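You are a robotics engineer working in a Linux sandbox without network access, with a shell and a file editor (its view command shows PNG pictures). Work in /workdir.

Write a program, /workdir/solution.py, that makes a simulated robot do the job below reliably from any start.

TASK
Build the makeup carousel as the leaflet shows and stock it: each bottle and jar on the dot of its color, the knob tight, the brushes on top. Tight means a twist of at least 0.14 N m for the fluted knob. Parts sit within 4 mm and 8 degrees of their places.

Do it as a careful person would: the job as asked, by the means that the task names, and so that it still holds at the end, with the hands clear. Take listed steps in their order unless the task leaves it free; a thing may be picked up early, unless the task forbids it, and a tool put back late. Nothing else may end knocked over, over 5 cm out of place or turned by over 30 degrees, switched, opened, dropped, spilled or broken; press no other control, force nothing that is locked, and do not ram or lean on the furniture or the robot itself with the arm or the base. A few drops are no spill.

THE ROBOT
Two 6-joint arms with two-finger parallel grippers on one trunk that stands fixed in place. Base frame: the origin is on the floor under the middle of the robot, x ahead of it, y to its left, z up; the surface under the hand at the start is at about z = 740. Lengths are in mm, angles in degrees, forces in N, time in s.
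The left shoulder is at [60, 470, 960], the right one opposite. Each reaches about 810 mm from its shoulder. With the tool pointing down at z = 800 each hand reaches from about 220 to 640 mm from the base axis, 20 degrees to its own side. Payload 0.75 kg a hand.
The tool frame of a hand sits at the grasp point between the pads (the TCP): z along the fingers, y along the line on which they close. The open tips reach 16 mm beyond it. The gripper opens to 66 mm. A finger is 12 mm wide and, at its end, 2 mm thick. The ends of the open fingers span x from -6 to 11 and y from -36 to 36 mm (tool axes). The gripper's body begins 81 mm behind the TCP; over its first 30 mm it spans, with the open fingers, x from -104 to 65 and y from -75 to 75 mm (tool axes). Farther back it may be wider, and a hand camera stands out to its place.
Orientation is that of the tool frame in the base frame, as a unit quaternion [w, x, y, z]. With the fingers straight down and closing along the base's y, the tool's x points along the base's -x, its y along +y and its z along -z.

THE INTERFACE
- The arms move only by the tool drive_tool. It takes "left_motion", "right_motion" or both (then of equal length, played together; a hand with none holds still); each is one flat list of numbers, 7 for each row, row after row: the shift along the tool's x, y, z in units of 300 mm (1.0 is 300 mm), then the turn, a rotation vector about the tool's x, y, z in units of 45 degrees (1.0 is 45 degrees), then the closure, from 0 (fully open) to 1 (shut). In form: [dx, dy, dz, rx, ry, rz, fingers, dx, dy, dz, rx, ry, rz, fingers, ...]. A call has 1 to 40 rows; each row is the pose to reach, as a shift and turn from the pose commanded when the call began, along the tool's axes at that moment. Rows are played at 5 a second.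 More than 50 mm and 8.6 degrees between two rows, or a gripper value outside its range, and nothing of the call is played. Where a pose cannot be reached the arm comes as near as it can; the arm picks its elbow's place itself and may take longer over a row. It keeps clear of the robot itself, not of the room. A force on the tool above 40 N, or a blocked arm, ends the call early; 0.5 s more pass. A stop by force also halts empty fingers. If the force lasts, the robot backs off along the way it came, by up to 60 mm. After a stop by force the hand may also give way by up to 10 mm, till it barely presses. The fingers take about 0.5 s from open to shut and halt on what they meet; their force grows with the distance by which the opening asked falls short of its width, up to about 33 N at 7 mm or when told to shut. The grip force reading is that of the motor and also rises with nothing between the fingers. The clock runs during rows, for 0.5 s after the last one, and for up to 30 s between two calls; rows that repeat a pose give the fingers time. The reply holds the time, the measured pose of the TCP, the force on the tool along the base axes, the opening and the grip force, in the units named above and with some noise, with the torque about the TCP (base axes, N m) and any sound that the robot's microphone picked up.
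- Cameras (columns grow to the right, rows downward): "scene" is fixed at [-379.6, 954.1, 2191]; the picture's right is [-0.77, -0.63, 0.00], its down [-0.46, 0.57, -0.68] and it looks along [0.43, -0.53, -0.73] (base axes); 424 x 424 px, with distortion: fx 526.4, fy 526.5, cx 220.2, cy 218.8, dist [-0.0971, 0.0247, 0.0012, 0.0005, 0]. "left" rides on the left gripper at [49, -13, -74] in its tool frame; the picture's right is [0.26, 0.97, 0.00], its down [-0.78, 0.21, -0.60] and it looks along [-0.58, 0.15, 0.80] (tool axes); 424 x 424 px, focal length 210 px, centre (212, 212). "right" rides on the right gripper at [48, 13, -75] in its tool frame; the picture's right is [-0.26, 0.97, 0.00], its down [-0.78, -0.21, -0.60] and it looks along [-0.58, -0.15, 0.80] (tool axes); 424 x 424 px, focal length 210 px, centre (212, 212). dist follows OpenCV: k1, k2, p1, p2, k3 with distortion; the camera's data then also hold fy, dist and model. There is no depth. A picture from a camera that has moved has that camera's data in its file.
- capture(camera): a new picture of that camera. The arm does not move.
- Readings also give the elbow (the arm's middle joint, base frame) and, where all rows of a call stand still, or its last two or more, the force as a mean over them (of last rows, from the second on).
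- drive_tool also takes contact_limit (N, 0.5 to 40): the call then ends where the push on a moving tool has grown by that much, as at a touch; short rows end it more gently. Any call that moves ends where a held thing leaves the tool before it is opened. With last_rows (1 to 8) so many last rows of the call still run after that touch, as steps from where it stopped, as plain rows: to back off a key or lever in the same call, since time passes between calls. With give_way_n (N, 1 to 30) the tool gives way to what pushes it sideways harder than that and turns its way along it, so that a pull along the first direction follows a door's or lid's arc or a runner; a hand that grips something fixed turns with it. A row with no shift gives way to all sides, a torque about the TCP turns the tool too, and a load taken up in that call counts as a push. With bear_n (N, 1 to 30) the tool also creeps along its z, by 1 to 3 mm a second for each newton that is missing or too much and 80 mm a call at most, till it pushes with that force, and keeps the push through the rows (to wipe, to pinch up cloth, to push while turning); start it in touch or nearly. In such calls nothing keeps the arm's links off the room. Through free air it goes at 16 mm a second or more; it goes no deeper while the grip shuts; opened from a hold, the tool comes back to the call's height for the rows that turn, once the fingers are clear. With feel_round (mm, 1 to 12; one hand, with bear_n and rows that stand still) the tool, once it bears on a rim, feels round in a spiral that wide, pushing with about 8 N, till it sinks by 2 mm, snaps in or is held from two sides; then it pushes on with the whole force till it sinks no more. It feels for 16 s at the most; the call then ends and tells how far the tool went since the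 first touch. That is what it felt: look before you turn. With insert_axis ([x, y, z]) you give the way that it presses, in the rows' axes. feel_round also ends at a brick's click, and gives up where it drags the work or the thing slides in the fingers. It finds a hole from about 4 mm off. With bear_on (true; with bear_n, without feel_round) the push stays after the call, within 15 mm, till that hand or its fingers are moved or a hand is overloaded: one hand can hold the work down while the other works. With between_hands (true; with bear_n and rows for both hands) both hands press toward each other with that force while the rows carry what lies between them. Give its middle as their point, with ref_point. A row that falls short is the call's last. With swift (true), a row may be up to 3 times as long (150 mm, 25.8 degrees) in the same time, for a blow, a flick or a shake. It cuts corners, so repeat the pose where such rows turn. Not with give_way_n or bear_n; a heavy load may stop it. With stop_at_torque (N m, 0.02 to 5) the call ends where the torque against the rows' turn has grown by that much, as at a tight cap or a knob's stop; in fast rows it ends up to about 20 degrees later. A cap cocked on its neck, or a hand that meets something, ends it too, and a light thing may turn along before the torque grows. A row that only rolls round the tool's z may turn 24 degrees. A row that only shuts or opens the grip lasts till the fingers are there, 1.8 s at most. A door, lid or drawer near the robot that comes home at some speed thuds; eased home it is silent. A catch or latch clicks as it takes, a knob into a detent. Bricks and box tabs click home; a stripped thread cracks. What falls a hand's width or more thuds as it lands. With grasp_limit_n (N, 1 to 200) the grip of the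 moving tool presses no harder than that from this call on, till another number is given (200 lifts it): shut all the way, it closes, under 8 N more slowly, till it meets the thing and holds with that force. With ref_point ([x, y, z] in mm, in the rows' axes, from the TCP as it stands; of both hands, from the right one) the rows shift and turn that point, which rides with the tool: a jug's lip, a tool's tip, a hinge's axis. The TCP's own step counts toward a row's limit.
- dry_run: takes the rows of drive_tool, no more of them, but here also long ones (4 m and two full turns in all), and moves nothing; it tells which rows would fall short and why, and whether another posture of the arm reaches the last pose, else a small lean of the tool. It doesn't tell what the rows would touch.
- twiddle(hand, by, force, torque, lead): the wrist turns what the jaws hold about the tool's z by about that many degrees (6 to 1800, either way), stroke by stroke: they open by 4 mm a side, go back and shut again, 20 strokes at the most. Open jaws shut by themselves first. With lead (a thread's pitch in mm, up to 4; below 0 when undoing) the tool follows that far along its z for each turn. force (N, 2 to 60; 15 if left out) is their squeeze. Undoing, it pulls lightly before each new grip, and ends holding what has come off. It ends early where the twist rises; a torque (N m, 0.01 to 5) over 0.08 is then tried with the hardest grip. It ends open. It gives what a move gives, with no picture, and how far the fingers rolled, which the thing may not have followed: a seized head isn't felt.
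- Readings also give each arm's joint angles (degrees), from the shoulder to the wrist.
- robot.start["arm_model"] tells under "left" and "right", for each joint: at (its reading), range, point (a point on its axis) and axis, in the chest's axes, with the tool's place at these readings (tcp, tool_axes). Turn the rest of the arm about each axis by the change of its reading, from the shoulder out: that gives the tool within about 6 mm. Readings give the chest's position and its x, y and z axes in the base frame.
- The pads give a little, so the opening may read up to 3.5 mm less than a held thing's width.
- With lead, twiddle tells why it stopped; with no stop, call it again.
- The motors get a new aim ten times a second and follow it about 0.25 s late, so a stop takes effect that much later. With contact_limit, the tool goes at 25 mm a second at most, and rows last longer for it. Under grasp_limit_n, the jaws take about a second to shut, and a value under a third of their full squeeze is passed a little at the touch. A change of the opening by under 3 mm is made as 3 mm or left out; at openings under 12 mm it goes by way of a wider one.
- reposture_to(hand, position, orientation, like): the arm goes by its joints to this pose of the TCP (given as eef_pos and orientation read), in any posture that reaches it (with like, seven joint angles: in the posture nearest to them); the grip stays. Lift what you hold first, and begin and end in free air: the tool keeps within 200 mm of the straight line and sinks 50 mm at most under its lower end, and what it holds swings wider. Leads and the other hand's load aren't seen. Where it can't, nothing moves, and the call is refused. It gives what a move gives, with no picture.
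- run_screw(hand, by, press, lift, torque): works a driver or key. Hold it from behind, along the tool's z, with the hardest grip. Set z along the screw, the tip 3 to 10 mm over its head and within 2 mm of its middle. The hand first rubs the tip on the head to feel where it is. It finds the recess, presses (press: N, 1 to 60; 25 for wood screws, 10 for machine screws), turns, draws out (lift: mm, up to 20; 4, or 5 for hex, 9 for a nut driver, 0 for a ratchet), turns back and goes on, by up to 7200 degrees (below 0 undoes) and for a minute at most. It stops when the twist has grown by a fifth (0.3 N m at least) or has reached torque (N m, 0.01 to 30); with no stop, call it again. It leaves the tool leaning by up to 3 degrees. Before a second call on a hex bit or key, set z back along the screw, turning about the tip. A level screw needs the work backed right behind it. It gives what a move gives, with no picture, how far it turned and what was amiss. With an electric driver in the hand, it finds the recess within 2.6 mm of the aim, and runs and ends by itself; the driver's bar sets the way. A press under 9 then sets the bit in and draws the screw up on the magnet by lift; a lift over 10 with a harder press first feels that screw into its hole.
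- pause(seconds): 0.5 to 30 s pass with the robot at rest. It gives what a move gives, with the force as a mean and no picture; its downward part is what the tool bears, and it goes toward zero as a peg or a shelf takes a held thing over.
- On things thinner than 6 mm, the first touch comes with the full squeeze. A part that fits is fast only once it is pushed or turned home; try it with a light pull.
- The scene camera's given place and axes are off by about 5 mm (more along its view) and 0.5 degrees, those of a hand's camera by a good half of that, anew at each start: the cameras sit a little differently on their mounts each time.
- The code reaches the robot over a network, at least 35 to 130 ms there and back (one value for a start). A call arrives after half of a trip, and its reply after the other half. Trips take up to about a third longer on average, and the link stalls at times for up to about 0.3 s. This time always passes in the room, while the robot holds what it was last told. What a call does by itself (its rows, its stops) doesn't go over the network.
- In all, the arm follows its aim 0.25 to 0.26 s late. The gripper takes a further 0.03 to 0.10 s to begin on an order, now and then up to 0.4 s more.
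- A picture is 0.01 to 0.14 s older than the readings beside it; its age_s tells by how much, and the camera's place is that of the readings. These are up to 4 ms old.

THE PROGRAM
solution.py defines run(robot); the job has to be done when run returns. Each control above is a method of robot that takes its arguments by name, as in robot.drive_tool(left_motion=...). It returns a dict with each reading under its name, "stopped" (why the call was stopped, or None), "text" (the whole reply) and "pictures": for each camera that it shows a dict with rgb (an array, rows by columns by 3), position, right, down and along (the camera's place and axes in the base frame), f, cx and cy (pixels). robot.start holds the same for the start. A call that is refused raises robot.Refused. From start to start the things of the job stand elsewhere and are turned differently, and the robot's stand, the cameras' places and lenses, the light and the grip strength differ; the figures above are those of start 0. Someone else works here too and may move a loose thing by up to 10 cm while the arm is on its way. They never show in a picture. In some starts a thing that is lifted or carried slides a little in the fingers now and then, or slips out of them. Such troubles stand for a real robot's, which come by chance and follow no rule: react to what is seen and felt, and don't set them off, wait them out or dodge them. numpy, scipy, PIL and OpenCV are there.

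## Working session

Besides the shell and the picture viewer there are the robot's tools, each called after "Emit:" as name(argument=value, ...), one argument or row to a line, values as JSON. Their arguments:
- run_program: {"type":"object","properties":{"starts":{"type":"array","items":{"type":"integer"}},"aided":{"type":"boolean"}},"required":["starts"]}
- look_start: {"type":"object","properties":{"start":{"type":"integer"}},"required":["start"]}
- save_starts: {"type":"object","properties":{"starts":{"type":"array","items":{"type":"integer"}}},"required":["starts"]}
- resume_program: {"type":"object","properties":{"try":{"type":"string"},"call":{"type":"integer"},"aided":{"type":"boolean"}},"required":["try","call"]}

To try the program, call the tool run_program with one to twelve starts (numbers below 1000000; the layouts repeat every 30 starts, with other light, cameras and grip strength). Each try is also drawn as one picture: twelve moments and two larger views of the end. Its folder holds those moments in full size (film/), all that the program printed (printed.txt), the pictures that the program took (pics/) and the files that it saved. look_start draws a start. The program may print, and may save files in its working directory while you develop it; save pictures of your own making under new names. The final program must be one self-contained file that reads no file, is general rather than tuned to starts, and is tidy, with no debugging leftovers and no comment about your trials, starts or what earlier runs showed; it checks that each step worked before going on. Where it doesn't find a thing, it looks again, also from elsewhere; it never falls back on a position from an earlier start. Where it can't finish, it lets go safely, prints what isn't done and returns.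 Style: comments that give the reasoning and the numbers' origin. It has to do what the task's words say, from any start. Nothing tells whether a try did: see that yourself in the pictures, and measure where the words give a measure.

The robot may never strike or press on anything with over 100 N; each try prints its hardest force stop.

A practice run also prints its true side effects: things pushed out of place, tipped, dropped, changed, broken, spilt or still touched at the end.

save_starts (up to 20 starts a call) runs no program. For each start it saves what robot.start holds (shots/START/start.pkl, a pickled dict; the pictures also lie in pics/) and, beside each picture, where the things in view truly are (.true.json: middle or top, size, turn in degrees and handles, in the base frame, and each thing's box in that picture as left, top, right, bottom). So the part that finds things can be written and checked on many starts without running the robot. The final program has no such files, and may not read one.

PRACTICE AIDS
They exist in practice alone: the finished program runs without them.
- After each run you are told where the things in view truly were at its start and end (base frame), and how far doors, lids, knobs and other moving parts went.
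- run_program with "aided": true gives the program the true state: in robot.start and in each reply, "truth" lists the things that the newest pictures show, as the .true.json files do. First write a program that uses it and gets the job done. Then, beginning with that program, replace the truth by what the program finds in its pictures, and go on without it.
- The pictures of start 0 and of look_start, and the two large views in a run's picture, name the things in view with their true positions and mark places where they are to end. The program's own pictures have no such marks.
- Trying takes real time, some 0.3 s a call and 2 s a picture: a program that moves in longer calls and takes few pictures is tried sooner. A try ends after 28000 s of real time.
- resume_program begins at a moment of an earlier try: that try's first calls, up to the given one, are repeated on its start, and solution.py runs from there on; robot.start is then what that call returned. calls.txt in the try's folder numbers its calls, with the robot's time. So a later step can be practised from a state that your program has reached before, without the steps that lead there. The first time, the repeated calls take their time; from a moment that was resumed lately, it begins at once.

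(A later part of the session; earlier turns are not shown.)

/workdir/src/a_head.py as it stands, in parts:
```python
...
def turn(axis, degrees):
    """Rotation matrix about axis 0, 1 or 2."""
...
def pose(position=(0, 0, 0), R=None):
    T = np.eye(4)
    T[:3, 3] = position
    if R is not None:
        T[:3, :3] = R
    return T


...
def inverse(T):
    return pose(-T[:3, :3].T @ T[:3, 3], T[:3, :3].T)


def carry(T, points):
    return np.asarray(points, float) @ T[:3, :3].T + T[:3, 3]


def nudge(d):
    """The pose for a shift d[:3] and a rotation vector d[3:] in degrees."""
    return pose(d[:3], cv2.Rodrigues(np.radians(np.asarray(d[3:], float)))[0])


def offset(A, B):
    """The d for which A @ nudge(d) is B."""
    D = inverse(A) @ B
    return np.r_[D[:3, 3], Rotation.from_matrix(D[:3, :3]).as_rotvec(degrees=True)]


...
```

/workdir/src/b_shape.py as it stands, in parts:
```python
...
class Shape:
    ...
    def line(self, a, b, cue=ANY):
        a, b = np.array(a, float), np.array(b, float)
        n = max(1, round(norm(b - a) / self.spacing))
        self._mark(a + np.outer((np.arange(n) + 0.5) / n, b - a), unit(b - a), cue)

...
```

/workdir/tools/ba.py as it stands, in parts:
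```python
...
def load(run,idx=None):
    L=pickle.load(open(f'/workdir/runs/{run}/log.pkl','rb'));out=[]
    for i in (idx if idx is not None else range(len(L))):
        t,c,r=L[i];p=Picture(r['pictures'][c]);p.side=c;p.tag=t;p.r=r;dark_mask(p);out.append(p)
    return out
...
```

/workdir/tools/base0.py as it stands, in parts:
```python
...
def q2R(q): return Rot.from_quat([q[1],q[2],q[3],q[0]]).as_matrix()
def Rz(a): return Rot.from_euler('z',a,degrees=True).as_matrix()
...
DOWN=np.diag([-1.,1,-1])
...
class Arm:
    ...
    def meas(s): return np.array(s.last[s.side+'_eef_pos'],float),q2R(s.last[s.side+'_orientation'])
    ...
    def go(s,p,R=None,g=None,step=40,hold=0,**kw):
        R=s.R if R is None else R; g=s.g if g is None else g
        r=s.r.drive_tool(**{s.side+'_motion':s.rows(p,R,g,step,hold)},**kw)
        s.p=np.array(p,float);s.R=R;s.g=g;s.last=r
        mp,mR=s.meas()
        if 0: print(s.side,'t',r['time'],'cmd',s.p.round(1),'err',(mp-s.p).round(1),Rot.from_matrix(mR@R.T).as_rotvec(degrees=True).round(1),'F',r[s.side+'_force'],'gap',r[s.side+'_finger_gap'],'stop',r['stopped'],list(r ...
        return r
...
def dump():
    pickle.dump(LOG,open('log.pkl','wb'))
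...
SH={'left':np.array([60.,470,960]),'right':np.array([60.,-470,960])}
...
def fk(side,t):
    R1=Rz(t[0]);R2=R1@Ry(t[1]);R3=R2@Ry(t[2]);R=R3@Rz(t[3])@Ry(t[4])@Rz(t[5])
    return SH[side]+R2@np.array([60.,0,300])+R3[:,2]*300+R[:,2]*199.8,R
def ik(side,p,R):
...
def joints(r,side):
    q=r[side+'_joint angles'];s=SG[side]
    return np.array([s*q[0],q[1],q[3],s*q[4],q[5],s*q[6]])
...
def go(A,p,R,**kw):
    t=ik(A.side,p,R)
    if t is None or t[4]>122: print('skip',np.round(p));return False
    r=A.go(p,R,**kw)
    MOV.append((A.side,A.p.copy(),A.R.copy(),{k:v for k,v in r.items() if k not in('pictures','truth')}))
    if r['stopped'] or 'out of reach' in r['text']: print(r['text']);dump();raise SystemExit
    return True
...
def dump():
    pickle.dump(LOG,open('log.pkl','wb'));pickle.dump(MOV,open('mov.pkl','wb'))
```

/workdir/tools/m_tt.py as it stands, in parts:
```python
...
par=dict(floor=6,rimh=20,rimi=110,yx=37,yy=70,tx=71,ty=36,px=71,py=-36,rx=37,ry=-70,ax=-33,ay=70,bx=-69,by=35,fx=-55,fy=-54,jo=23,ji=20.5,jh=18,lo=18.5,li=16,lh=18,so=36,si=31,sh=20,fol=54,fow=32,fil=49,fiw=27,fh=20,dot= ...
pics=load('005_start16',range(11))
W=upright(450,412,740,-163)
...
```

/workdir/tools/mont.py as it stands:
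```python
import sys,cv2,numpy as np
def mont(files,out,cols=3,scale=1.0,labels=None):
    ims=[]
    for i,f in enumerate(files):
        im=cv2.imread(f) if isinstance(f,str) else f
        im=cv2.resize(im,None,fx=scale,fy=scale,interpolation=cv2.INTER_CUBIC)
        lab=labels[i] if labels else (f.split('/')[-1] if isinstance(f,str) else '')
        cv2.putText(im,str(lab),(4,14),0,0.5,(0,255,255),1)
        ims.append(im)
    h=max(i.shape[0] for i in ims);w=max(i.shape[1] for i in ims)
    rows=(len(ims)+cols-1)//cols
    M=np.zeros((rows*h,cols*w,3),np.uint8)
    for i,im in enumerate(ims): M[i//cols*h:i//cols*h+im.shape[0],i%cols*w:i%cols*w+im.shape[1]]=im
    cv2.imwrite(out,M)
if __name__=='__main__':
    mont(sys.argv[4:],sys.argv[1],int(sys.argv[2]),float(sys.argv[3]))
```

View /workdir/v/a.png

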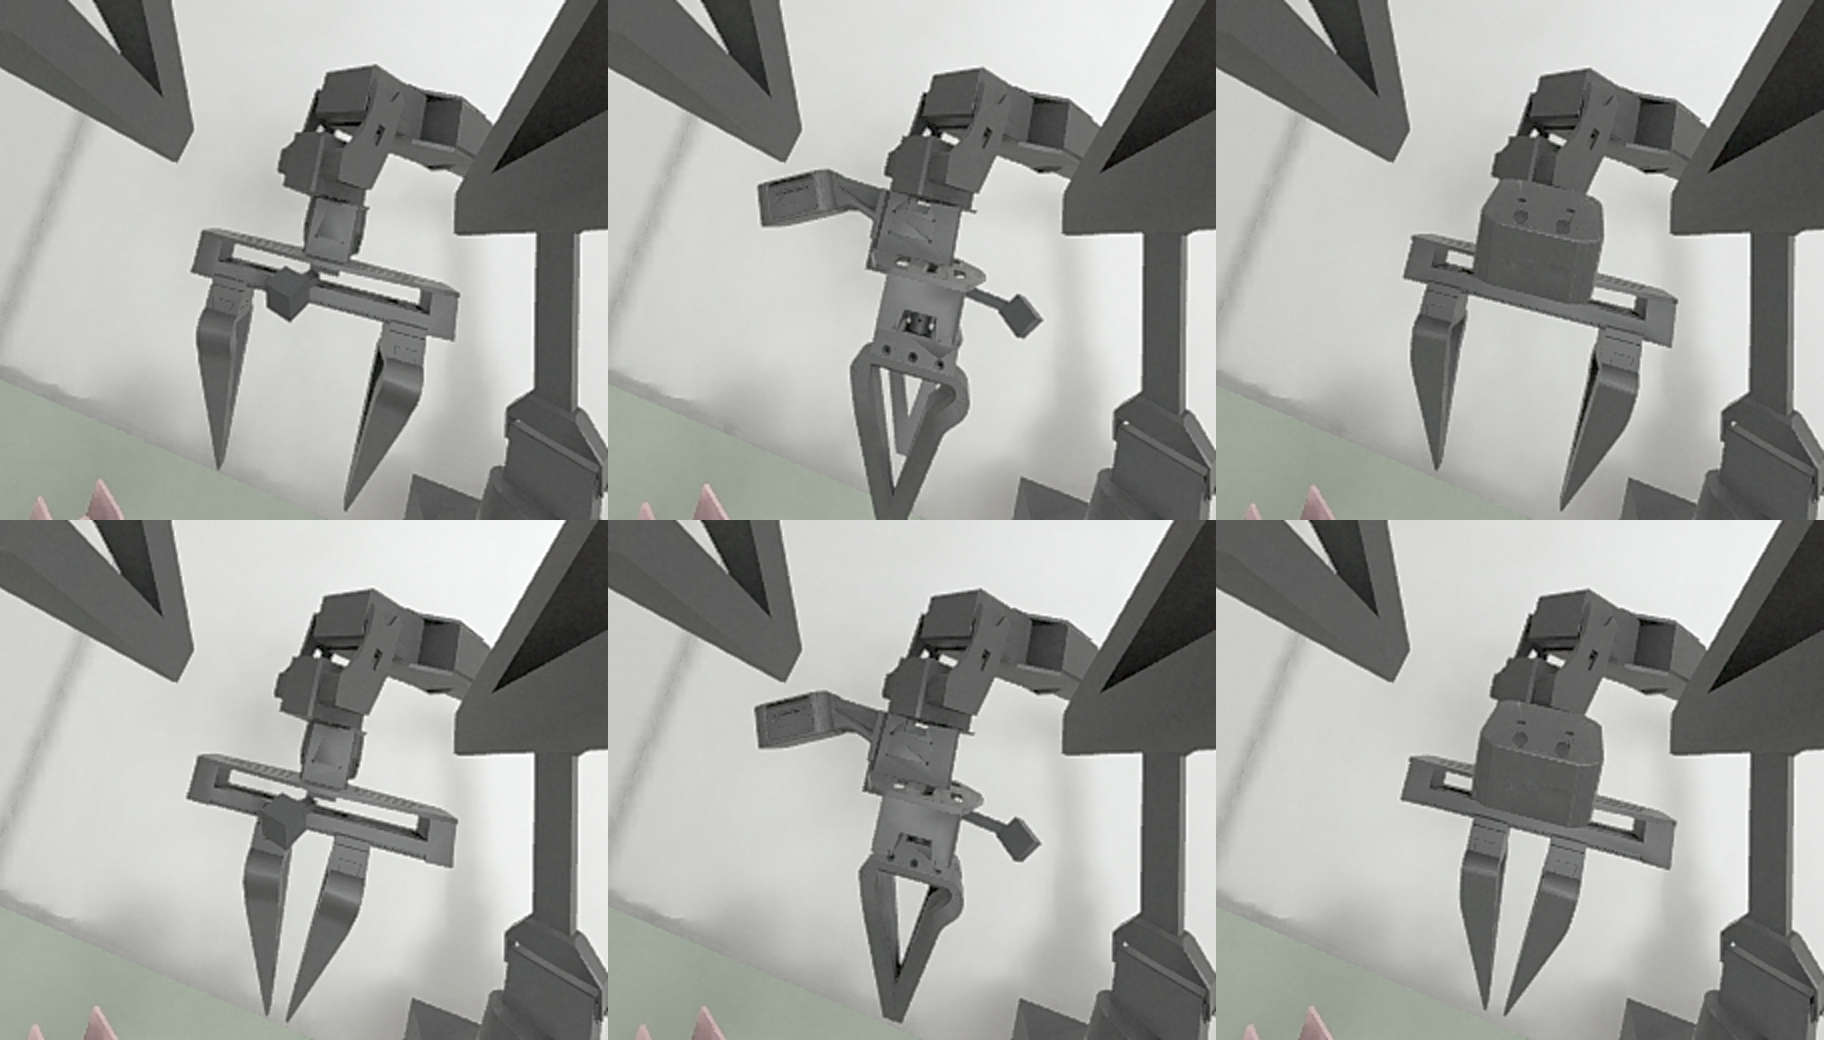

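```bash
cd /workdir/tools; cat > m_err.py <<'E'
from ba import *
import base0 as B
from scipy.optimize import least_squares
np.set_printoptions(linewidth=200,suppress=True)
def chain(t):
    R1=turn(2,t[0]);R2=R1@turn(1,t[1]);R3=R2@turn(1,t[2]);R4=R3@turn(2,t[3]);R5=R4@turn(1,t[4]);R=R5@turn(2,t[5])
    s=B.SH['left'];e=s+R2@[60.,0,300];w=e+R3[:,2]*300;p=w+R[:,2]*199.8
    return pose(p,R),np.array([s,s,e,w,w,w]),np.array([UP,R1[:,1],R1[:,1],R3[:,2],R4[:,1],R[:,2]])
def grav(t):
    T,pts,ax=chain(t)
    ms=[(1,.8,(pts[1]+pts[2])/2+(pts[2]-pts[1])*.15),(2,.75,(pts[2]+pts[3])/2),(5,.8,carry(T,[-10,0,-110]))]
    return np.array([sum(m*9.81*np.cross(c-pts[j],-UP)@ax[j]/1000 for k,m,c in ms if k>=j) for j in range(6)])
for run in ('008_start16','008_start18'):
    D=[d for d in pickle.load(open(f'cal_{run}.pkl','rb')) if d['q']>.9]
    CAM=np.mean([inverse(chain(d['th'])[0])@d['read'] for d in D],0);CAM=pose(CAM[:3,3],Rotation.from_matrix(CAM[:3,:3]).as_matrix())
    print('cam spread',np.std([offset(chain(d['th'])[0]@CAM,d['read']) for d in D],0).round(2))
    for d in D:
        d['t']=B.ik('left',*(lambda T:(T[:3,3],T[:3,:3]))(d['read']@inverse(CAM)));d['g']=grav(d['t']);d['s']=np.sign(d['cmd']-d['th']);d['m']=np.clip((d['th']-d['prev'])/.5,-1,1);d['e']=d['cmd']-d['th']
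    def res(x,use):
        o=[]
        for d in D:
            t=d['t']+x[:6]+x[6:12]*d['g']*use[0]+x[12:18]*d['m']*use[1]+x[30:36]*d['e']*use[2]+x[36:42]*np.tanh(d['g']/.05)*use[3]
            C=nudge(np.r_[x[18:21],0,0,0])@chain(t)[0]@CAM@nudge(x[24:30])
            Ct=d['C'].copy();c=np.array([450,412,740]);Ct=pose(c)@nudge(np.r_[0,0,0,x[21:24]])@pose(-c)@Ct
            o.append(np.r_[Ct[:3,3]-C[:3,3],Rotation.from_matrix(Ct[:3,:3]@C[:3,:3].T).as_rotvec(degrees=True)*4])
        return np.r_[np.ravel(o),x[:18]/5,x[18:21]/.5,x[21:23]/.02,x[23]/.3,x[24:27]/3,x[27:30]/.3,x[30:]/3]
    for use in((0,0,0,0),(1,0,0,0),(1,1,0,0),(1,0,1,0),(1,0,0,1),(1,1,1,1)):
        r=least_squares(res,np.zeros(42),args=(use,),max_nfev=6);e=r.fun[:6*len(D)].reshape(-1,6)/[1,1,1,4,4,4];x=r.x
        print(use,'rms',e.std(0).round(2),'\n  off',x[:6].round(2),'grav',x[6:12].round(2),'dir',x[12:18].round(2),'err',x[30:36].round(2),'gs',x[36:].round(2),'\n  obj',x[18:24].round(2),'cam',x[24:30].round(2))
    print(np.c_[[d['g'] for d in D],[d['e'] for d in D],[d['th']-d['prev'] for d in D]][:16].round(2))
E
time python3 m_err.py
```

```text
cam spread [0.45 0.39 0.38 0.09 0.06 0.06]
(0, 0, 0, 0) rms [0.3  0.33 0.33 0.09 0.06 0.04] 
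  off [ 1.29 -0.13 -0.18 -3.39  0.46  0.35] grav [-0.  0.  0.  0.  0.  0.] dir [ 0.  0.  0.  0. -0.  0.] err [0. 0. 0. 0. 0. 0.] gs [0. 0. 0. 0. 0. 0.] 
  obj [ 0.24  0.03  0.48  0.01 -0.01  0.15] cam [ 2.97  2.9  -0.75 -0.19 -0.07 -0.09]
(1, 0, 0, 0) rms [0.26 0.33 0.32 0.09 0.05 0.04] 
  off [ 1.29 -0.07  0.38 -3.39  0.45  0.33] grav [ 0.   -0.01 -0.17  0.09 -0.16  2.26] dir [ 0. -0.  0. -0.  0. -0.] err [0. 0. 0. 0. 0. 0.] gs [0. 0. 0. 0. 0. 0.] 
  obj [ 0.28  0.02  0.43  0.01 -0.01  0.16] cam [ 2.97  2.95 -0.84 -0.18 -0.07 -0.09]
(1, 1, 0, 0) rms [0.26 0.33 0.32 0.09 0.05 0.04] 
  off [ 1.29 -0.05  0.44 -3.39  0.45  0.33] grav [-0.   -0.02 -0.19  0.09 -0.16  2.24] dir [-0.01  0.01  0.   -0.   -0.   -0.01] err [0. 0. 0. 0. 0. 0.] gs [0. 0. 0. 0. 0. 0.] 
  obj [ 0.28  0.02  0.42  0.01 -0.01  0.16] cam [ 2.98  2.94 -0.85 -0.18 -0.07 -0.09]
(1, 0, 1, 0) rms [0.28 0.33 0.3  0.08 0.05 0.04] 
  off [ 1.29 -0.07  0.48 -3.41  0.46  0.35] grav [ 0.   -0.01 -0.21  0.1  -0.13  2.2 ] dir [ 0. -0.  0. -0.  0.  0.] err [ 0.03 -0.01 -0.04  0.01 -0.04  0.03] gs [0. 0. 0. 0. 0. 0.] 
  obj [ 0.3   0.02  0.41  0.01 -0.01  0.16] cam [ 2.99  2.95 -0.82 -0.18 -0.07 -0.08]
(1, 0, 0, 1) rms [0.27 0.33 0.32 0.08 0.05 0.04] 
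  off [ 1.29 -0.05  0.33 -3.38  0.46  0.33] grav [-0.   -0.01 -0.19 -0.03 -0.27  0.08] dir [ 0. -0. -0.  0. -0. -0.] err [-0. -0.  0. -0.  0.  0.] gs [-0.   -0.02  0.12  0.03  0.03  0.18] 
  obj [ 0.29  0.02  0.41  0.01 -0.01  0.15] cam [ 2.98  2.96 -0.84 -0.18 -0.08 -0.09]
(1, 1, 1, 1) rms [0.29 0.32 0.26 0.08 0.05 0.04] 
  off [ 1.3  -0.03  0.47 -3.41  0.49  0.36] grav [-0.   -0.02 -0.27  0.01 -0.2   0.07] dir [-0.01  0.04  0.03 -0.    0.01 -0.02] err [ 0.07 -0.05 -0.08  0.02 -0.04  0.04] gs [ 0.   -0.01  0.17  0.02  0.02  0.17] 
  obj [ 0.25  0.03  0.38  0.01 -0.01  0.15] cam [ 3.02  2.91 -0.77 -0.18 -0.07 -0.08]
[[   0.      4.08    3.18    0.02    0.35   -0.      0.28    0.02    0.1     1.27   -0.34   -0.39    2.63   -1.44   24.75   -3.19  -46.12   12.84]
 [   0.      4.02    3.18    0.01    0.34   -0.      0.19   -0.53    0.04    1.35    0.     -0.47    0.22   -0.61    0.69    1.65    0.3    -2.06]
 [   0.      3.99    3.15    0.01    0.35   -0.     -0.02    0.22   -0.2     1.51    0.09   -0.78   -0.94    0.02    0.88    0.47   -1.36    0.5 ]
 [   0.      4.03    3.16    0.02    0.32   -0.      0.14    0.37   -0.78    1.48    0.13   -0.88    0.35    0.19   -1.38   -2.01    3.73   -0.99]
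 [   0.      6.87    3.13   -0.2    -0.2     0.02   -0.14    0.06   -0.26    0.48    0.     -0.55  -15.59   28.88  -48.01   14.5    54.68 -105.81]
 [   0.      6.94    3.09   -0.18   -0.23    0.02   -0.16    0.28   -0.46    0.45    0.48   -0.04    2.91    1.25   -0.07   -1.74    1.35    2.03]
 [   0.      7.01    3.11   -0.2    -0.2     0.02   -0.16    0.11   -0.33    0.97    0.03   -0.5    -3.41    0.62   -0.3     1.95   -2.84   -0.55]
 [   0.      6.88    3.08   -0.19   -0.22    0.02    0.1    -1.14    0.17    0.47    0.11   -0.2     0.03   -1.09    2.13   -0.53   -0.21   -2.38]
 [   0.      4.67    3.2     0.27    0.03    0.01   -0.11    0.05   -1.01    1.42    0.14   -0.95   31.82  -23.94   31.71  -32.95  -29.28  205.7 ]
 [   0.      4.69    3.19    0.26    0.03    0.01    0.28    0.02   -0.12    1.1    -0.16   -0.13    0.04    0.34    0.15    1.8    -0.56    1.9 ]
 [   0.      4.61    3.19    0.29    0.03    0.01   -0.09   -0.99   -0.14    0.81   -0.3    -0.4     1.24   -0.8     1.14   -4.47   -0.73    0.67]
 [   0.      4.62    3.19    0.3     0.01    0.01   -0.21   -0.26   -1.08    1.13    0.18   -1.13    0.76   -0.03   -0.81   -0.33    2.8    -2.04]
 [   0.      5.89    3.17   -0.12   -0.11    0.01   -0.08    0.26   -0.63    0.68    0.32   -0.55  -21.51   12.49  -20.01   29.37   21.42 -184.1 ]
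 [   0.      5.81    3.12   -0.13   -0.13    0.02   -0.17   -1.21    0.39    0.79   -0.16   -0.27   -1.36   -0.02    2.04    1.63   -0.48    0.92]
 [   0.      5.74    3.14   -0.1    -0.13    0.01   -0.09   -1.08   -0.42    0.73    0.11   -0.39    2.71   -1.06    0.07   -2.84    0.46   -0.27]
 [   0.      5.91    3.18   -0.11   -0.11    0.01   -0.23    0.13   -0.63    1.05    0.36   -0.67    0.04    1.23   -2.61    0.63   -0.02   -1.34]]
cam spread [0.42 0.43 0.36 0.08 0.07 0.06]
(0, 0, 0, 0) rms [0.26 0.42 0.4  0.06 0.07 0.05] 
  off [-0.98 -0.09  0.1   2.23 -0.48 -1.06] grav [-0. -0. -0. -0.  0.  0.] dir [ 0. -0.  0.  0.  0. -0.] err [0. 0. 0. 0. 0. 0.] gs [0. 0. 0. 0. 0. 0.] 
  obj [-0.34 -0.13  0.56 -0.02  0.   -0.44] cam [ 5.83  1.27 -3.77 -0.14  0.01 -0.06]
(1, 0, 0, 0) rms [0.23 0.38 0.31 0.07 0.07 0.04] 
  off [-1.   -0.34  1.52  2.24 -0.46 -1.05] grav [ 0.    0.03 -0.42 -0.33 -0.12  2.44] dir [-0.  0. -0.  0. -0.  0.] err [0. 0. 0. 0. 0. 0.] gs [0. 0. 0. 0. 0. 0.] 
  obj [-0.14 -0.17  0.3  -0.01  0.   -0.46] cam [ 5.89  1.1  -3.79 -0.07  0.03 -0.05]
(1, 1, 0, 0) rms [0.23 0.38 0.31 0.07 0.07 0.04] 
  off [-1.   -0.34  1.55  2.24 -0.47 -1.05] grav [-0.    0.03 -0.43 -0.34 -0.13  2.42] dir [-0.01  0.   -0.   -0.01 -0.01 -0.01] err [0. 0. 0. 0. 0. 0.] gs [0. 0. 0. 0. 0. 0.] 
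  obj [-0.14 -0.17  0.3  -0.01  0.   -0.46] cam [ 5.88  1.1  -3.81 -0.07  0.03 -0.05]
(1, 0, 1, 0) rms [0.23 0.37 0.31 0.07 0.07 0.04] 
  off [-0.99 -0.34  1.58  2.19 -0.46 -1.04] grav [-0.    0.03 -0.44 -0.35 -0.11  2.45] dir [ 0.  0.  0.  0. -0.  0.] err [0.04 0.02 0.03 0.08 0.01 0.06] gs [0. 0. 0. 0. 0. 0.] 
  obj [-0.12 -0.17  0.28 -0.01  0.   -0.46] cam [ 5.89  1.09 -3.78 -0.07  0.02 -0.05]
(1, 0, 0, 1) rms [0.22 0.38 0.31 0.07 0.07 0.04] 
  off [-1.   -0.26  1.08  2.24 -0.46 -1.05] grav [ 0.    0.03 -0.4  -0.3  -0.04  0.05] dir [ 0. -0. -0. -0. -0. -0.] err [-0.  0. -0.  0.  0.  0.] gs [-0.   -0.09  0.39 -0.01 -0.02  0.18] 
  obj [-0.14 -0.17  0.29 -0.01  0.   -0.46] cam [ 5.89  1.09 -3.8  -0.07  0.03 -0.05]
(1, 1, 1, 1) rms [0.24 0.37 0.29 0.06 0.07 0.03] 
  off [-0.99 -0.24  1.23  2.16 -0.47 -1.03] grav [-0.    0.02 -0.46 -0.34 -0.04  0.04] dir [-0.01 -0.02 -0.03 -0.03 -0.02 -0.03] err [0.08 0.03 0.07 0.13 0.05 0.1 ] gs [ 0.   -0.08  0.44 -0.02 -0.01  0.18] 
  obj [-0.09 -0.18  0.23 -0.01  0.   -0.46] cam [ 5.88  1.11 -3.85 -0.07  0.02 -0.06]
[[   0.      5.14    3.3     0.02    0.36   -0.     -0.25    0.83   -0.35    1.38    0.17   -0.99  -10.03    6.29   13.16   -3.18  -43.87   13.54]
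 [   0.      5.11    3.27    0.01    0.34   -0.      0.16   -0.36    0.1     0.72    0.03   -0.1    -0.48    0.04    0.36    2.33    0.71   -3.14]
 [   0.      5.1     3.27    0.01    0.35   -0.     -0.06    0.65   -0.17    1.11    0.18   -0.27   -0.72   -0.06    0.43   -0.02   -0.98    0.77]
 [   0.      5.12    3.27    0.02    0.33   -0.01    0.01    0.66   -0.84    1.27    0.24   -1.22    0.6     0.21   -0.96   -2.86    2.97    0.31]
 [   0.      8.06    3.25   -0.21   -0.19    0.01   -0.09    0.41   -0.51    0.36    0.27   -0.09  -15.27   33.23  -59.78   15.6    61.88 -103.43]
 [   0.      8.04    3.23   -0.18   -0.21    0.02    0.      0.19    0.33    0.11    0.38    0.07    2.5     0.3     0.87   -2.33    0.62    1.64]
 [   0.      8.2     3.25   -0.21   -0.19    0.02    0.11    0.16   -0.15    0.84   -0.15    0.15   -2.97    1.99   -2.3     2.51   -1.23    0.13]
 [   0.      8.11    3.22   -0.21   -0.2     0.02    0.1    -1.55    1.04    0.36   -0.25   -0.25   -0.03   -1.11    2.71   -0.6    -0.78   -2.36]
 [   0.      5.79    3.32    0.27    0.06    0.01   -0.17    0.48   -1.24    1.06    0.47   -0.91   28.78  -28.41   42.69  -32.1   -36.79  198.31]
 [   0.      5.78    3.3     0.26    0.06    0.01    0.07    0.52   -0.23    1.18    0.05   -0.35   -0.03    0.11    0.12    1.43    0.05    1.82]
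 [   0.      5.74    3.3     0.29    0.07    0.01    0.11   -1.19    0.23    0.61   -0.33   -0.65    0.46   -0.31    1.29   -3.55   -2.21    0.35]
 [   0.      5.73    3.29    0.3     0.04    0.01   -0.14   -0.58   -0.98    0.89    0.21   -1.35    1.09   -0.08   -0.22   -1.35    2.45   -1.28]
 [   0.      6.92    3.27   -0.13   -0.11    0.01   -0.1     0.47   -0.56    0.39    0.14   -0.62  -20.54   12.9   -23.56   28.83   26.3  -179.12]
 [   0.      6.87    3.23   -0.14   -0.13    0.02   -0.1    -0.69    0.27    0.57    0.06   -0.14   -1.53   -0.06    2.05    1.27   -0.6     0.91]
 [   0.      6.77    3.25   -0.11   -0.12    0.01   -0.02   -1.02    0.32    0.21   -0.23   -0.25    2.2    -1.41    0.63   -2.23   -0.23   -1.26]
 [   0.      6.88    3.28   -0.12   -0.1     0.01   -0.09    0.58   -0.75    0.86    0.36   -0.32    0.39    1.     -2.36    0.39    0.39   -0.99]]
real	0m22.387s
user	0m28.648s
sys	0m0.050s
```

```bash
cd /workdir
cat tools/base0.py > solution.py; cat >> solution.py <<'E'
def run(robot):
    np.set_printoptions(linewidth=200,suppress=True)
    L=Arm(robot,'left')
    P=np.array([400,80,950.]);R=Rz(-45)@DOWN
    go(L,P,R)
    def show(tag):
        mp,mR=L.meas();t=ik('left',mp,mR);c=ik('left',L.p,L.R)
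        print(tag,L.last['time'],(mp-P).round(1),(t-t0).round(2),'cmd-meas',(c-t).round(2),L.last['left_force'])
    t0=ik('left',P,R);show('a')
    for s in (0.5,0.5,1,3):
        L.last=robot.pause(seconds=s);show('pause')
    for j,amp in ((0,1.),(1,2.),(2,2.),(3,3.),(4,2.)):
        for a in (.25,.5,.75,1,.75,.5,.25,0,-.25,-.5,-1,0):
            t=t0.copy();t[j]+=a*amp;go(L,*fk('left',t));
            mp,mR=L.meas();print(f'{a*amp:+.2f}>{(ik("left",mp,mR)-t0)[j]:+.2f}',end=' ')
        print();show(j)
    print(L.last['text'])
    dump()
E
```

```text
(no output)
```

Emit:
run_program(
  starts=[16,5],
  aided=true,
)

```text
start 16: the program ran to its end; ended at 59 s after 65 calls; force stops 0; side effects: none; picture: runs/009_start16/film.png
truly, at the start (base frame, mm): carousel foot middle [495.0, 176.0, 766.0], turned -86.0 degrees; glide ring middle [385.0, -61.0, 746.0], turned -95.0 degrees; big turntable middle [450.0, 412.0, 759.0], turned -163.0 degrees; nail lacquer middle [386.0, -238.0, 777.0], turned 141.0 degrees; nail lacquer middle [381.0, -171.0, 777.0], turned -21.0 degrees; balm jar middle [327.0, 123.0, 760.0], turned -56.0 degrees; balm jar middle [463.0, -68.0, 760.0], turned 125.0 degrees; foundation bottle middle [263.0, 102.0, 781.0], turned 62.0 degrees; foundation bottle middle [446.0, -155.0, 781.0], turned 104.0 degrees; perfume bottle middle [385.0, -366.0, 779.0], turned -44.0 degrees; grooved column middle [353.0, 202.0, 801.0], turned 179.0 degrees; divider middle [534.0, -252.0, 794.0], turned -34.0 degrees; divider middle [519.0, -275.0, 794.0], turned 146.0 degrees; divider middle [503.0, -298.0, 794.0], turned -34.0 degrees; divider middle [488.0, -321.0, 794.0], turned 146.0 degrees; top deck middle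 [629.0, -20.0, 750.0], turned -130.0 degrees
truly, at the end (base frame, mm): carousel foot middle [495.0, 176.0, 766.0], turned -86.0 degrees; glide ring middle [385.0, -61.0, 746.0], turned -95.0 degrees; big turntable middle [450.0, 412.0, 759.0], turned -163.0 degrees; nail lacquer middle [386.0, -238.0, 777.0], turned 141.0 degrees; nail lacquer middle [381.0, -171.0, 777.0], turned -21.0 degrees; balm jar middle [327.0, 123.0, 760.0], turned -56.0 degrees; balm jar middle [463.0, -68.0, 760.0], turned 125.0 degrees; foundation bottle middle [263.0, 102.0, 781.0], turned 62.0 degrees; foundation bottle middle [446.0, -155.0, 781.0], turned 104.0 degrees; perfume bottle middle [385.0, -366.0, 779.0], turned -44.0 degrees; grooved column middle [353.0, 202.0, 801.0], turned 179.0 degrees; divider middle [534.0, -252.0, 794.0], turned -34.0 degrees; divider middle [519.0, -275.0, 794.0], turned 146.0 degrees; divider middle [503.0, -298.0, 794.0], turned -34.0 degrees; divider middle [488.0, -321.0, 794.0], turned 146.0 degrees; top deck middle [629.0, -20.0, 750.0], turned -130.0 degrees
pause 4.0 [-0.9  0.6  1.4] [ 0.03 -0.02 -0.23 -0.15  0.56 -0.04] cmd-meas [-0.03  0.02  0.23  0.15 -0.56  0.04] [-6.3, 8.0, -1.4]
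pause 5.6 [-0.7  0.4  1.5] [ 0.03  0.05 -0.37 -0.15  0.63 -0.04] cmd-meas [-0.03 -0.05  0.37  0.15 -0.63  0.04] [-6.2, 6.8, -1.1]
pause 9.2 [-0.7  0.   1.5] [ 0.02 -0.01 -0.27 -0.21  0.43 -0.04] cmd-meas [-0.02  0.01  0.27  0.21 -0.43  0.04] [-4.1, 5.8, -1.0]
+0.25>+0.03 +0.50>+0.26 +0.75>+0.73 +1.00>+0.77 +0.75>+0.76 +0.50>+0.75 +0.25>+0.60 +0.00>+0.09 -0.25>-0.08 -0.50>-0.40 -1.00>-0.89 +0.00>-0.04 
0 19.1 [-1.6 -0.6 -2.2] [-0.04  0.08  0.29 -0.36 -0.16  0.02] cmd-meas [ 0.04 -0.08 -0.29  0.36  0.16 -0.02] [7.9, -6.7, 2.8]
+0.50>+0.01 +1.00>+0.37 +1.50>+0.88 +2.00>+1.67 +1.50>+1.70 +1.00>+1.71 +0.50>+1.66 +0.00>+1.45 -0.50>+0.51 -1.00>+0.23 -2.00>-0.51 +0.00>-0.48 
1 29.0 [-0.8 -0.2  4.2] [-0.   -0.48  0.03 -0.21  0.1   0.15] cmd-meas [ 0.    0.48 -0.03  0.21 -0.1  -0.15] [-2.1, 2.4, 1.6]
+0.50>+0.34 +1.00>+0.55 +1.50>+1.23 +2.00>+1.47 +1.50>+1.71 +1.00>+1.65 +0.50>+1.01 +0.00>+0.46 -0.50>+0.26 -1.00>-0.65 -2.00>-1.54 +0.00>-0.24 
2 38.8 [ 0.6 -1.5  3.2] [ 0.02 -0.21 -0.24 -0.21 -0.16  0.22] cmd-meas [-0.02  0.21  0.24  0.21  0.16 -0.22] [2.5, -3.4, 3.6]
+0.75>+0.15 +1.50>+1.03 +2.25>+1.70 +3.00>+2.47 +2.25>+2.47 +1.50>+1.70 +0.75>+0.93 +0.00>+0.21 -0.75>-0.57 -1.50>-1.29 -3.00>-3.14 +0.00>-0.67 
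3 48.7 [-1.2 -1.6  0.3] [ 0.04 -0.08  0.08 -0.67 -0.2   0.12] cmd-meas [-0.04  0.08 -0.08  0.67  0.2  -0.12] [4.0, -5.5, 3.3]
+0.50>-0.04 +1.00>+0.41 +1.50>+1.42 +2.00>+1.42 +1.50>+1.42 +1.00>+1.20 +0.50>+0.50 +0.00>+0.35 -0.50>-0.11 -1.00>-0.74 -2.00>-1.30 +0.00>-0.23 
4 58.5 [ 0.1 -0.8 -0.1] [ 0.01 -0.01  0.03 -0.16 -0.23  0.2 ] cmd-meas [-0.01  0.01 -0.03  0.16  0.23 -0.2 ] [-3.7, 5.2, -1.5]
time: 58.5
left_eef_pos: [400.1, 79.2, 949.9]
left_orientation: [0.001, 0.384, 0.923, -0.002]
left_force: [-3.7, 5.2, -1.5]
left_torque: [-0.21, -0.12, 0.03]
left_finger_gap: 66.0
left_grip_force: 0.1
left_joint angles: [48.9, 34.3, 0.0, 60.3, 0.2, 85.2, 3.7]
left_elbow: [204.0, 305.0, 1173.9]
right_eef_pos: [325.6, -136.2, 1030.2]
right_orientation: [-0.004, -0.002, 1.0, -0.007]
right_force: [-0.1, 0.8, 0.2]
right_torque: [-0.03, 0.02, 0.02]
right_finger_gap: 66.0
right_grip_force: 0.0
right_joint angles: [51.6, 13.9, 0.0, 77.4, -0.1, 89.6, 51.3]
right_elbow: [141.0, -368.0, 1237.0]
left joints allow a turn about the tool's z of: [170.0, -170.0]
chest position: [0.0, -0.1, 959.8]
chest axes: [[1.0, 0.0, 0.0], [0.0, 1.0, 0.0], [0.0, 0.0, 1.0]]

start 5: the program ran to its end; ended at 60 s after 65 calls; force stops 0; side effects: none; picture: runs/009_start5/film.png
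truly, at the start (base frame, mm): carousel foot middle [512.0, 113.0, 766.0], turned -6.0 degrees; glide ring middle [359.0, 166.0, 746.0], turned 2.0 degrees; big turntable middle [466.0, 489.0, 759.0], turned 177.0 degrees; nail lacquer middle [252.0, -96.0, 777.0], turned -23.0 degrees; nail lacquer middle [316.0, -9.0, 777.0], turned 41.0 degrees; balm jar middle [387.0, -29.0, 760.0], turned 115.0 degrees; balm jar middle [258.0, 67.0, 760.0], turned -102.0 degrees; foundation bottle middle [376.0, -289.0, 781.0], turned -30.0 degrees; foundation bottle middle [305.0, -282.0, 781.0], turned -62.0 degrees; perfume bottle middle [313.0, -187.0, 779.0], turned -27.0 degrees; grooved column middle [500.0, 284.0, 801.0], turned -108.0 degrees; divider middle [504.0, -212.0, 794.0], turned -28.0 degrees; divider middle [491.0, -237.0, 794.0], turned 152.0 degrees; divider middle [477.0, -262.0, 794.0], turned -28.0 degrees; divider middle [464.0, -286.0, 794.0], turned 152.0 degrees; top deck middle [590.0, -75.0, 750.0], turned 177.0 degrees
truly, at the end (base frame, mm): carousel foot middle [512.0, 113.0, 766.0], turned -6.0 degrees; glide ring middle [359.0, 166.0, 746.0], turned 2.0 degrees; big turntable middle [466.0, 489.0, 759.0], turned 177.0 degrees; nail lacquer middle [252.0, -96.0, 777.0], turned -23.0 degrees; nail lacquer middle [316.0, -9.0, 777.0], turned 41.0 degrees; balm jar middle [387.0, -29.0, 760.0], turned 115.0 degrees; balm jar middle [258.0, 67.0, 760.0], turned -102.0 degrees; foundation bottle middle [376.0, -289.0, 781.0], turned -30.0 degrees; foundation bottle middle [305.0, -282.0, 781.0], turned -62.0 degrees; perfume bottle middle [313.0, -187.0, 779.0], turned -27.0 degrees; grooved column middle [500.0, 284.0, 801.0], turned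 -108.0 degrees; divider middle [504.0, -212.0, 794.0], turned -28.0 degrees; divider middle [491.0, -237.0, 794.0], turned 152.0 degrees; divider middle [477.0, -262.0, 794.0], turned -28.0 degrees; divider middle [464.0, -286.0, 794.0], turned 152.0 degrees; top deck middle [590.0, -75.0, 750.0], turned 177.0 degrees
6]
pause 4.0 [-1.   0.2  0.4] [-0.05 -0.12  0.13 -0.05  0.09 -0.27] cmd-meas [ 0.05  0.12 -0.13  0.05 -0.09  0.27] [-9.2, 10.6, -3.6]
pause 5.7 [-0.8  0.1  0.5] [-0.04 -0.07  0.03 -0.05  0.15 -0.26] cmd-meas [ 0.04  0.07 -0.03  0.05 -0.15  0.26] [-9.2, 8.9, -2.5]
pause 9.3 [-0.6 -0.1  0.6] [-0.04 -0.   -0.11 -0.05  0.22 -0.26] cmd-meas [ 0.04  0.    0.11  0.05 -0.22  0.26] [-6.4, 7.1, -1.4]
+0.25>+0.11 +0.50>+0.29 +0.75>+0.59 +1.00>+0.78 +0.75>+0.81 +0.50>+0.46 +0.25>+0.29 +0.00>+0.15 -0.25>-0.14 -0.50>-0.31 -1.00>-1.08 +0.00>+0.07 
0 19.3 [0.3 0.4 0.3] [ 0.07  0.06 -0.16 -0.05  0.2   0.11] cmd-meas [-0.07 -0.06  0.16  0.05 -0.2  -0.11] [2.4, -3.4, 1.9]
+0.50>+0.10 +1.00>+0.81 +1.50>+1.21 +2.00>+1.68 +1.50>+1.73 +1.00>+1.78 +0.50>+1.74 +0.00>+1.78 -0.50>+1.11 -1.00>+0.70 -2.00>-0.20 +0.00>-0.01 
1 29.4 [ 0.1 -0.6  2.7] [-0.06 -0.01 -0.5   0.05  0.41 -0.14] cmd-meas [ 0.06  0.01  0.5  -0.05 -0.41  0.14] [-6.3, 7.5, -1.6]
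+0.50>-0.08 +1.00>-0.01 +1.50>+0.93 +2.00>+1.12 +1.50>+1.58 +1.00>+1.26 +0.50>+0.60 +0.00>+0.39 -0.50>-0.57 -1.00>-0.89 -2.00>-1.80 +0.00>-0.51 
2 39.5 [ 0.3 -1.1  0.9] [-0.02  0.19 -0.51 -0.1   0.26  0.02] cmd-meas [ 0.02 -0.19  0.51  0.1  -0.26 -0.02] [5.2, -6.3, 3.1]
+0.75>+0.46 +1.50>+1.44 +2.25>+2.16 +3.00>+2.67 +2.25>+2.37 +1.50>+1.85 +0.75>+0.98 +0.00>+0.31 -0.75>-0.36 -1.50>-1.18 -3.00>-2.62 +0.00>-0.10 
3 49.8 [-0.2 -0.9 -0.3] [-0.04  0.1  -0.11 -0.1  -0.04 -0.01] cmd-meas [ 0.04 -0.1   0.11  0.1   0.04  0.01] [3.6, -5.2, 3.2]
+0.50>+0.23 +1.00>+0.82 +1.50>+0.98 +2.00>+1.70 +1.50>+1.97 +1.00>+1.51 +0.50>+0.63 +0.00>+0.08 -0.50>+0.10 -1.00>-0.62 -2.00>-1.84 +0.00>-0.36 
4 60.0 [ 1.  -1.7 -1.2] [-0.    0.24 -0.18 -0.1  -0.36  0.14] cmd-meas [ 0.   -0.24  0.18  0.1   0.36 -0.14] [4.7, -5.4, 1.6]
time: 60.0
left_eef_pos: [401.0, 78.3, 948.8]
left_orientation: [0.002, 0.384, 0.924, -0.002]
left_force: [4.7, -5.4, 1.6]
left_torque: [-0.07, -0.25, -0.03]
left_finger_gap: 66.0
left_grip_force: 0.1
left_joint angles: [48.9, 34.6, 0.0, 60.2, 0.1, 85.0, 3.8]
left_elbow: [204.1, 304.9, 1173.0]
right_eef_pos: [313.0, -161.7, 1039.4]
right_orientation: [-0.005, -0.003, 1.0, -0.005]
right_force: [-0.5, -0.5, -0.3]
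right_torque: [0.01, 0.03, 0.03]
right_finger_gap: 66.0
right_grip_force: 0.1
right_joint angles: [50.6, 8.3, 0.0, 83.5, 0.1, 89.1, 50.3]
right_elbow: [125.0, -390.9, 1248.1]
left joints allow a turn about the tool's z of: [170.0, -170.0]
chest position: [-0.1, 0.1, 960.1]
chest axes: [[1.0, 0.0, 0.0], [0.0, 1.0, 0.0], [0.0, 0.0, 1.0]]
```

```bash
cd /workdir/tools; cat > m_cp.py <<'E'
from ba import *
import base0 as B
np.set_printoptions(linewidth=200,suppress=True)
for run,side in(('008_start16','left'),('008_start18','left'),('007_start16','right')):
    ps=[p for p in load(run) if p.side==side and 'read' in p.r]
    A=[];b=[];Rs=[];dj=[];dq=[]
    for p in ps:
        r=p.r['read'];R=B.q2R(r[side+'_orientation']);A.append(np.c_[R,np.eye(3)]);b.append(p.read_pose[:3,3]-r[side+'_eef_pos']);Rs.append(R.T@p.read_pose[:3,:3])
        f=B.fk(side,B.joints(r,side));dj.append(f[0]-r[side+'_eef_pos']);dq.append(Rotation.from_matrix(R.T@f[1]).as_rotvec(degrees=True))
    A=np.vstack(A);b=np.ravel(b);x=np.linalg.lstsq(A,b,rcond=None)[0];m=Rotation.from_matrix(Rs).mean()
    print(run,x.round(2),(A@x-b).reshape(-1,3).std(0).round(2),m.as_matrix().T.round(4).tolist(),(Rotation.from_matrix(Rs)*m.inv()).as_rotvec(degrees=True).std(0).round(3))
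    print('  fk-read',np.mean(dj,0).round(2),np.std(dj,0).round(2),np.mean(dq,0).round(2),np.std(dq,0).round(2), 'age',np.percentile([p.r['pictures'][side]['age_s'] for p in ps],[0,50,100]))
ims=[]
for s in range(12):
    d=pickle.load(open(f'/workdir/shots/{s}/start.pkl','rb'))['pictures']['left']['rgb'][120:230,100:320,::-1]
    ims.append((255*(d/255)**.6).astype('u1'))
mont(ims,'/workdir/v/a.png',4,2)
ps=load('007_start16',(0,25,27,29,31));p2=load('005_start16',(6,))
im=(255*(p2[0].rgb[...,::-1]/255)**.5).astype('u1');im2=(255*(ps[3].rgb[...,::-1]/255)**.5).astype('u1')
o=[]
for i in (im,im2):
    i=cv2.resize(i[124:],None,fx=2.25,fy=2.25,interpolation=cv2.INTER_CUBIC)
    for k in range(0,424,40):
        cv2.line(i,(int((k+.5)*2.25),0),(int((k+.5)*2.25),8),(0,0,255));cv2.putText(i,str(k),(int(k*2.25),20),0,.4,(0,0,255))
        if k>124: cv2.line(i,(0,int((k-123.5)*2.25)),(8,int((k-123.5)*2.25)),(0,0,255));cv2.putText(i,str(k),(8,int((k-123.5)*2.25)),0,.4,(0,0,255))
    o.append(i)
mont(o,'/workdir/v/b.png',2,1)
print([p.r['read']['left_finger_gap'] for p in ps])
E
python3 m_cp.py
```

```text
008_start16 [ 48.21 -12.8  -74.48   0.33   0.63  -0.48] [0.2  0.19 0.19] [[0.2574, 0.9663, 0.0008], [-0.7753, 0.207, -0.5967], [-0.5767, 0.153, 0.8025]] [0.07  0.097 0.053]
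  fk-read [ 0.37 -0.06 -0.13] [0.22 0.23 0.28] [0.01 0.04 0.04] [0.06 0.06 0.06] age [0.018  0.0305 0.049 ]
008_start18 [ 48.24 -12.76 -74.48  -0.58  -0.45  -0.56] [0.16 0.2  0.18] [[0.255, 0.967, -0.0005], [-0.7761, 0.2044, -0.5965], [-0.5767, 0.1525, 0.8026]] [0.06  0.072 0.072]
  fk-read [ 0.33 -0.18 -0.14] [0.23 0.25 0.29] [-0.01  0.04  0.05] [0.05 0.06 0.07] age [0.023 0.04  0.055]
007_start16 [ 48.2   12.79 -74.6    0.75   0.35  -0.27] [0.11 0.14 0.18] [[-0.2543, 0.9671, 0.0009], [-0.7767, -0.2037, -0.596], [-0.5762, -0.1523, 0.803]] [0.064 0.064 0.045]
  fk-read [ 0.26  0.24 -0.25] [0.26 0.28 0.29] [-0.01  0.05 -0.04] [0.06 0.05 0.06] age [0.013  0.0315 0.044 ]
[66.0, 50.0, 33.0, 17.0, 0.0]
```

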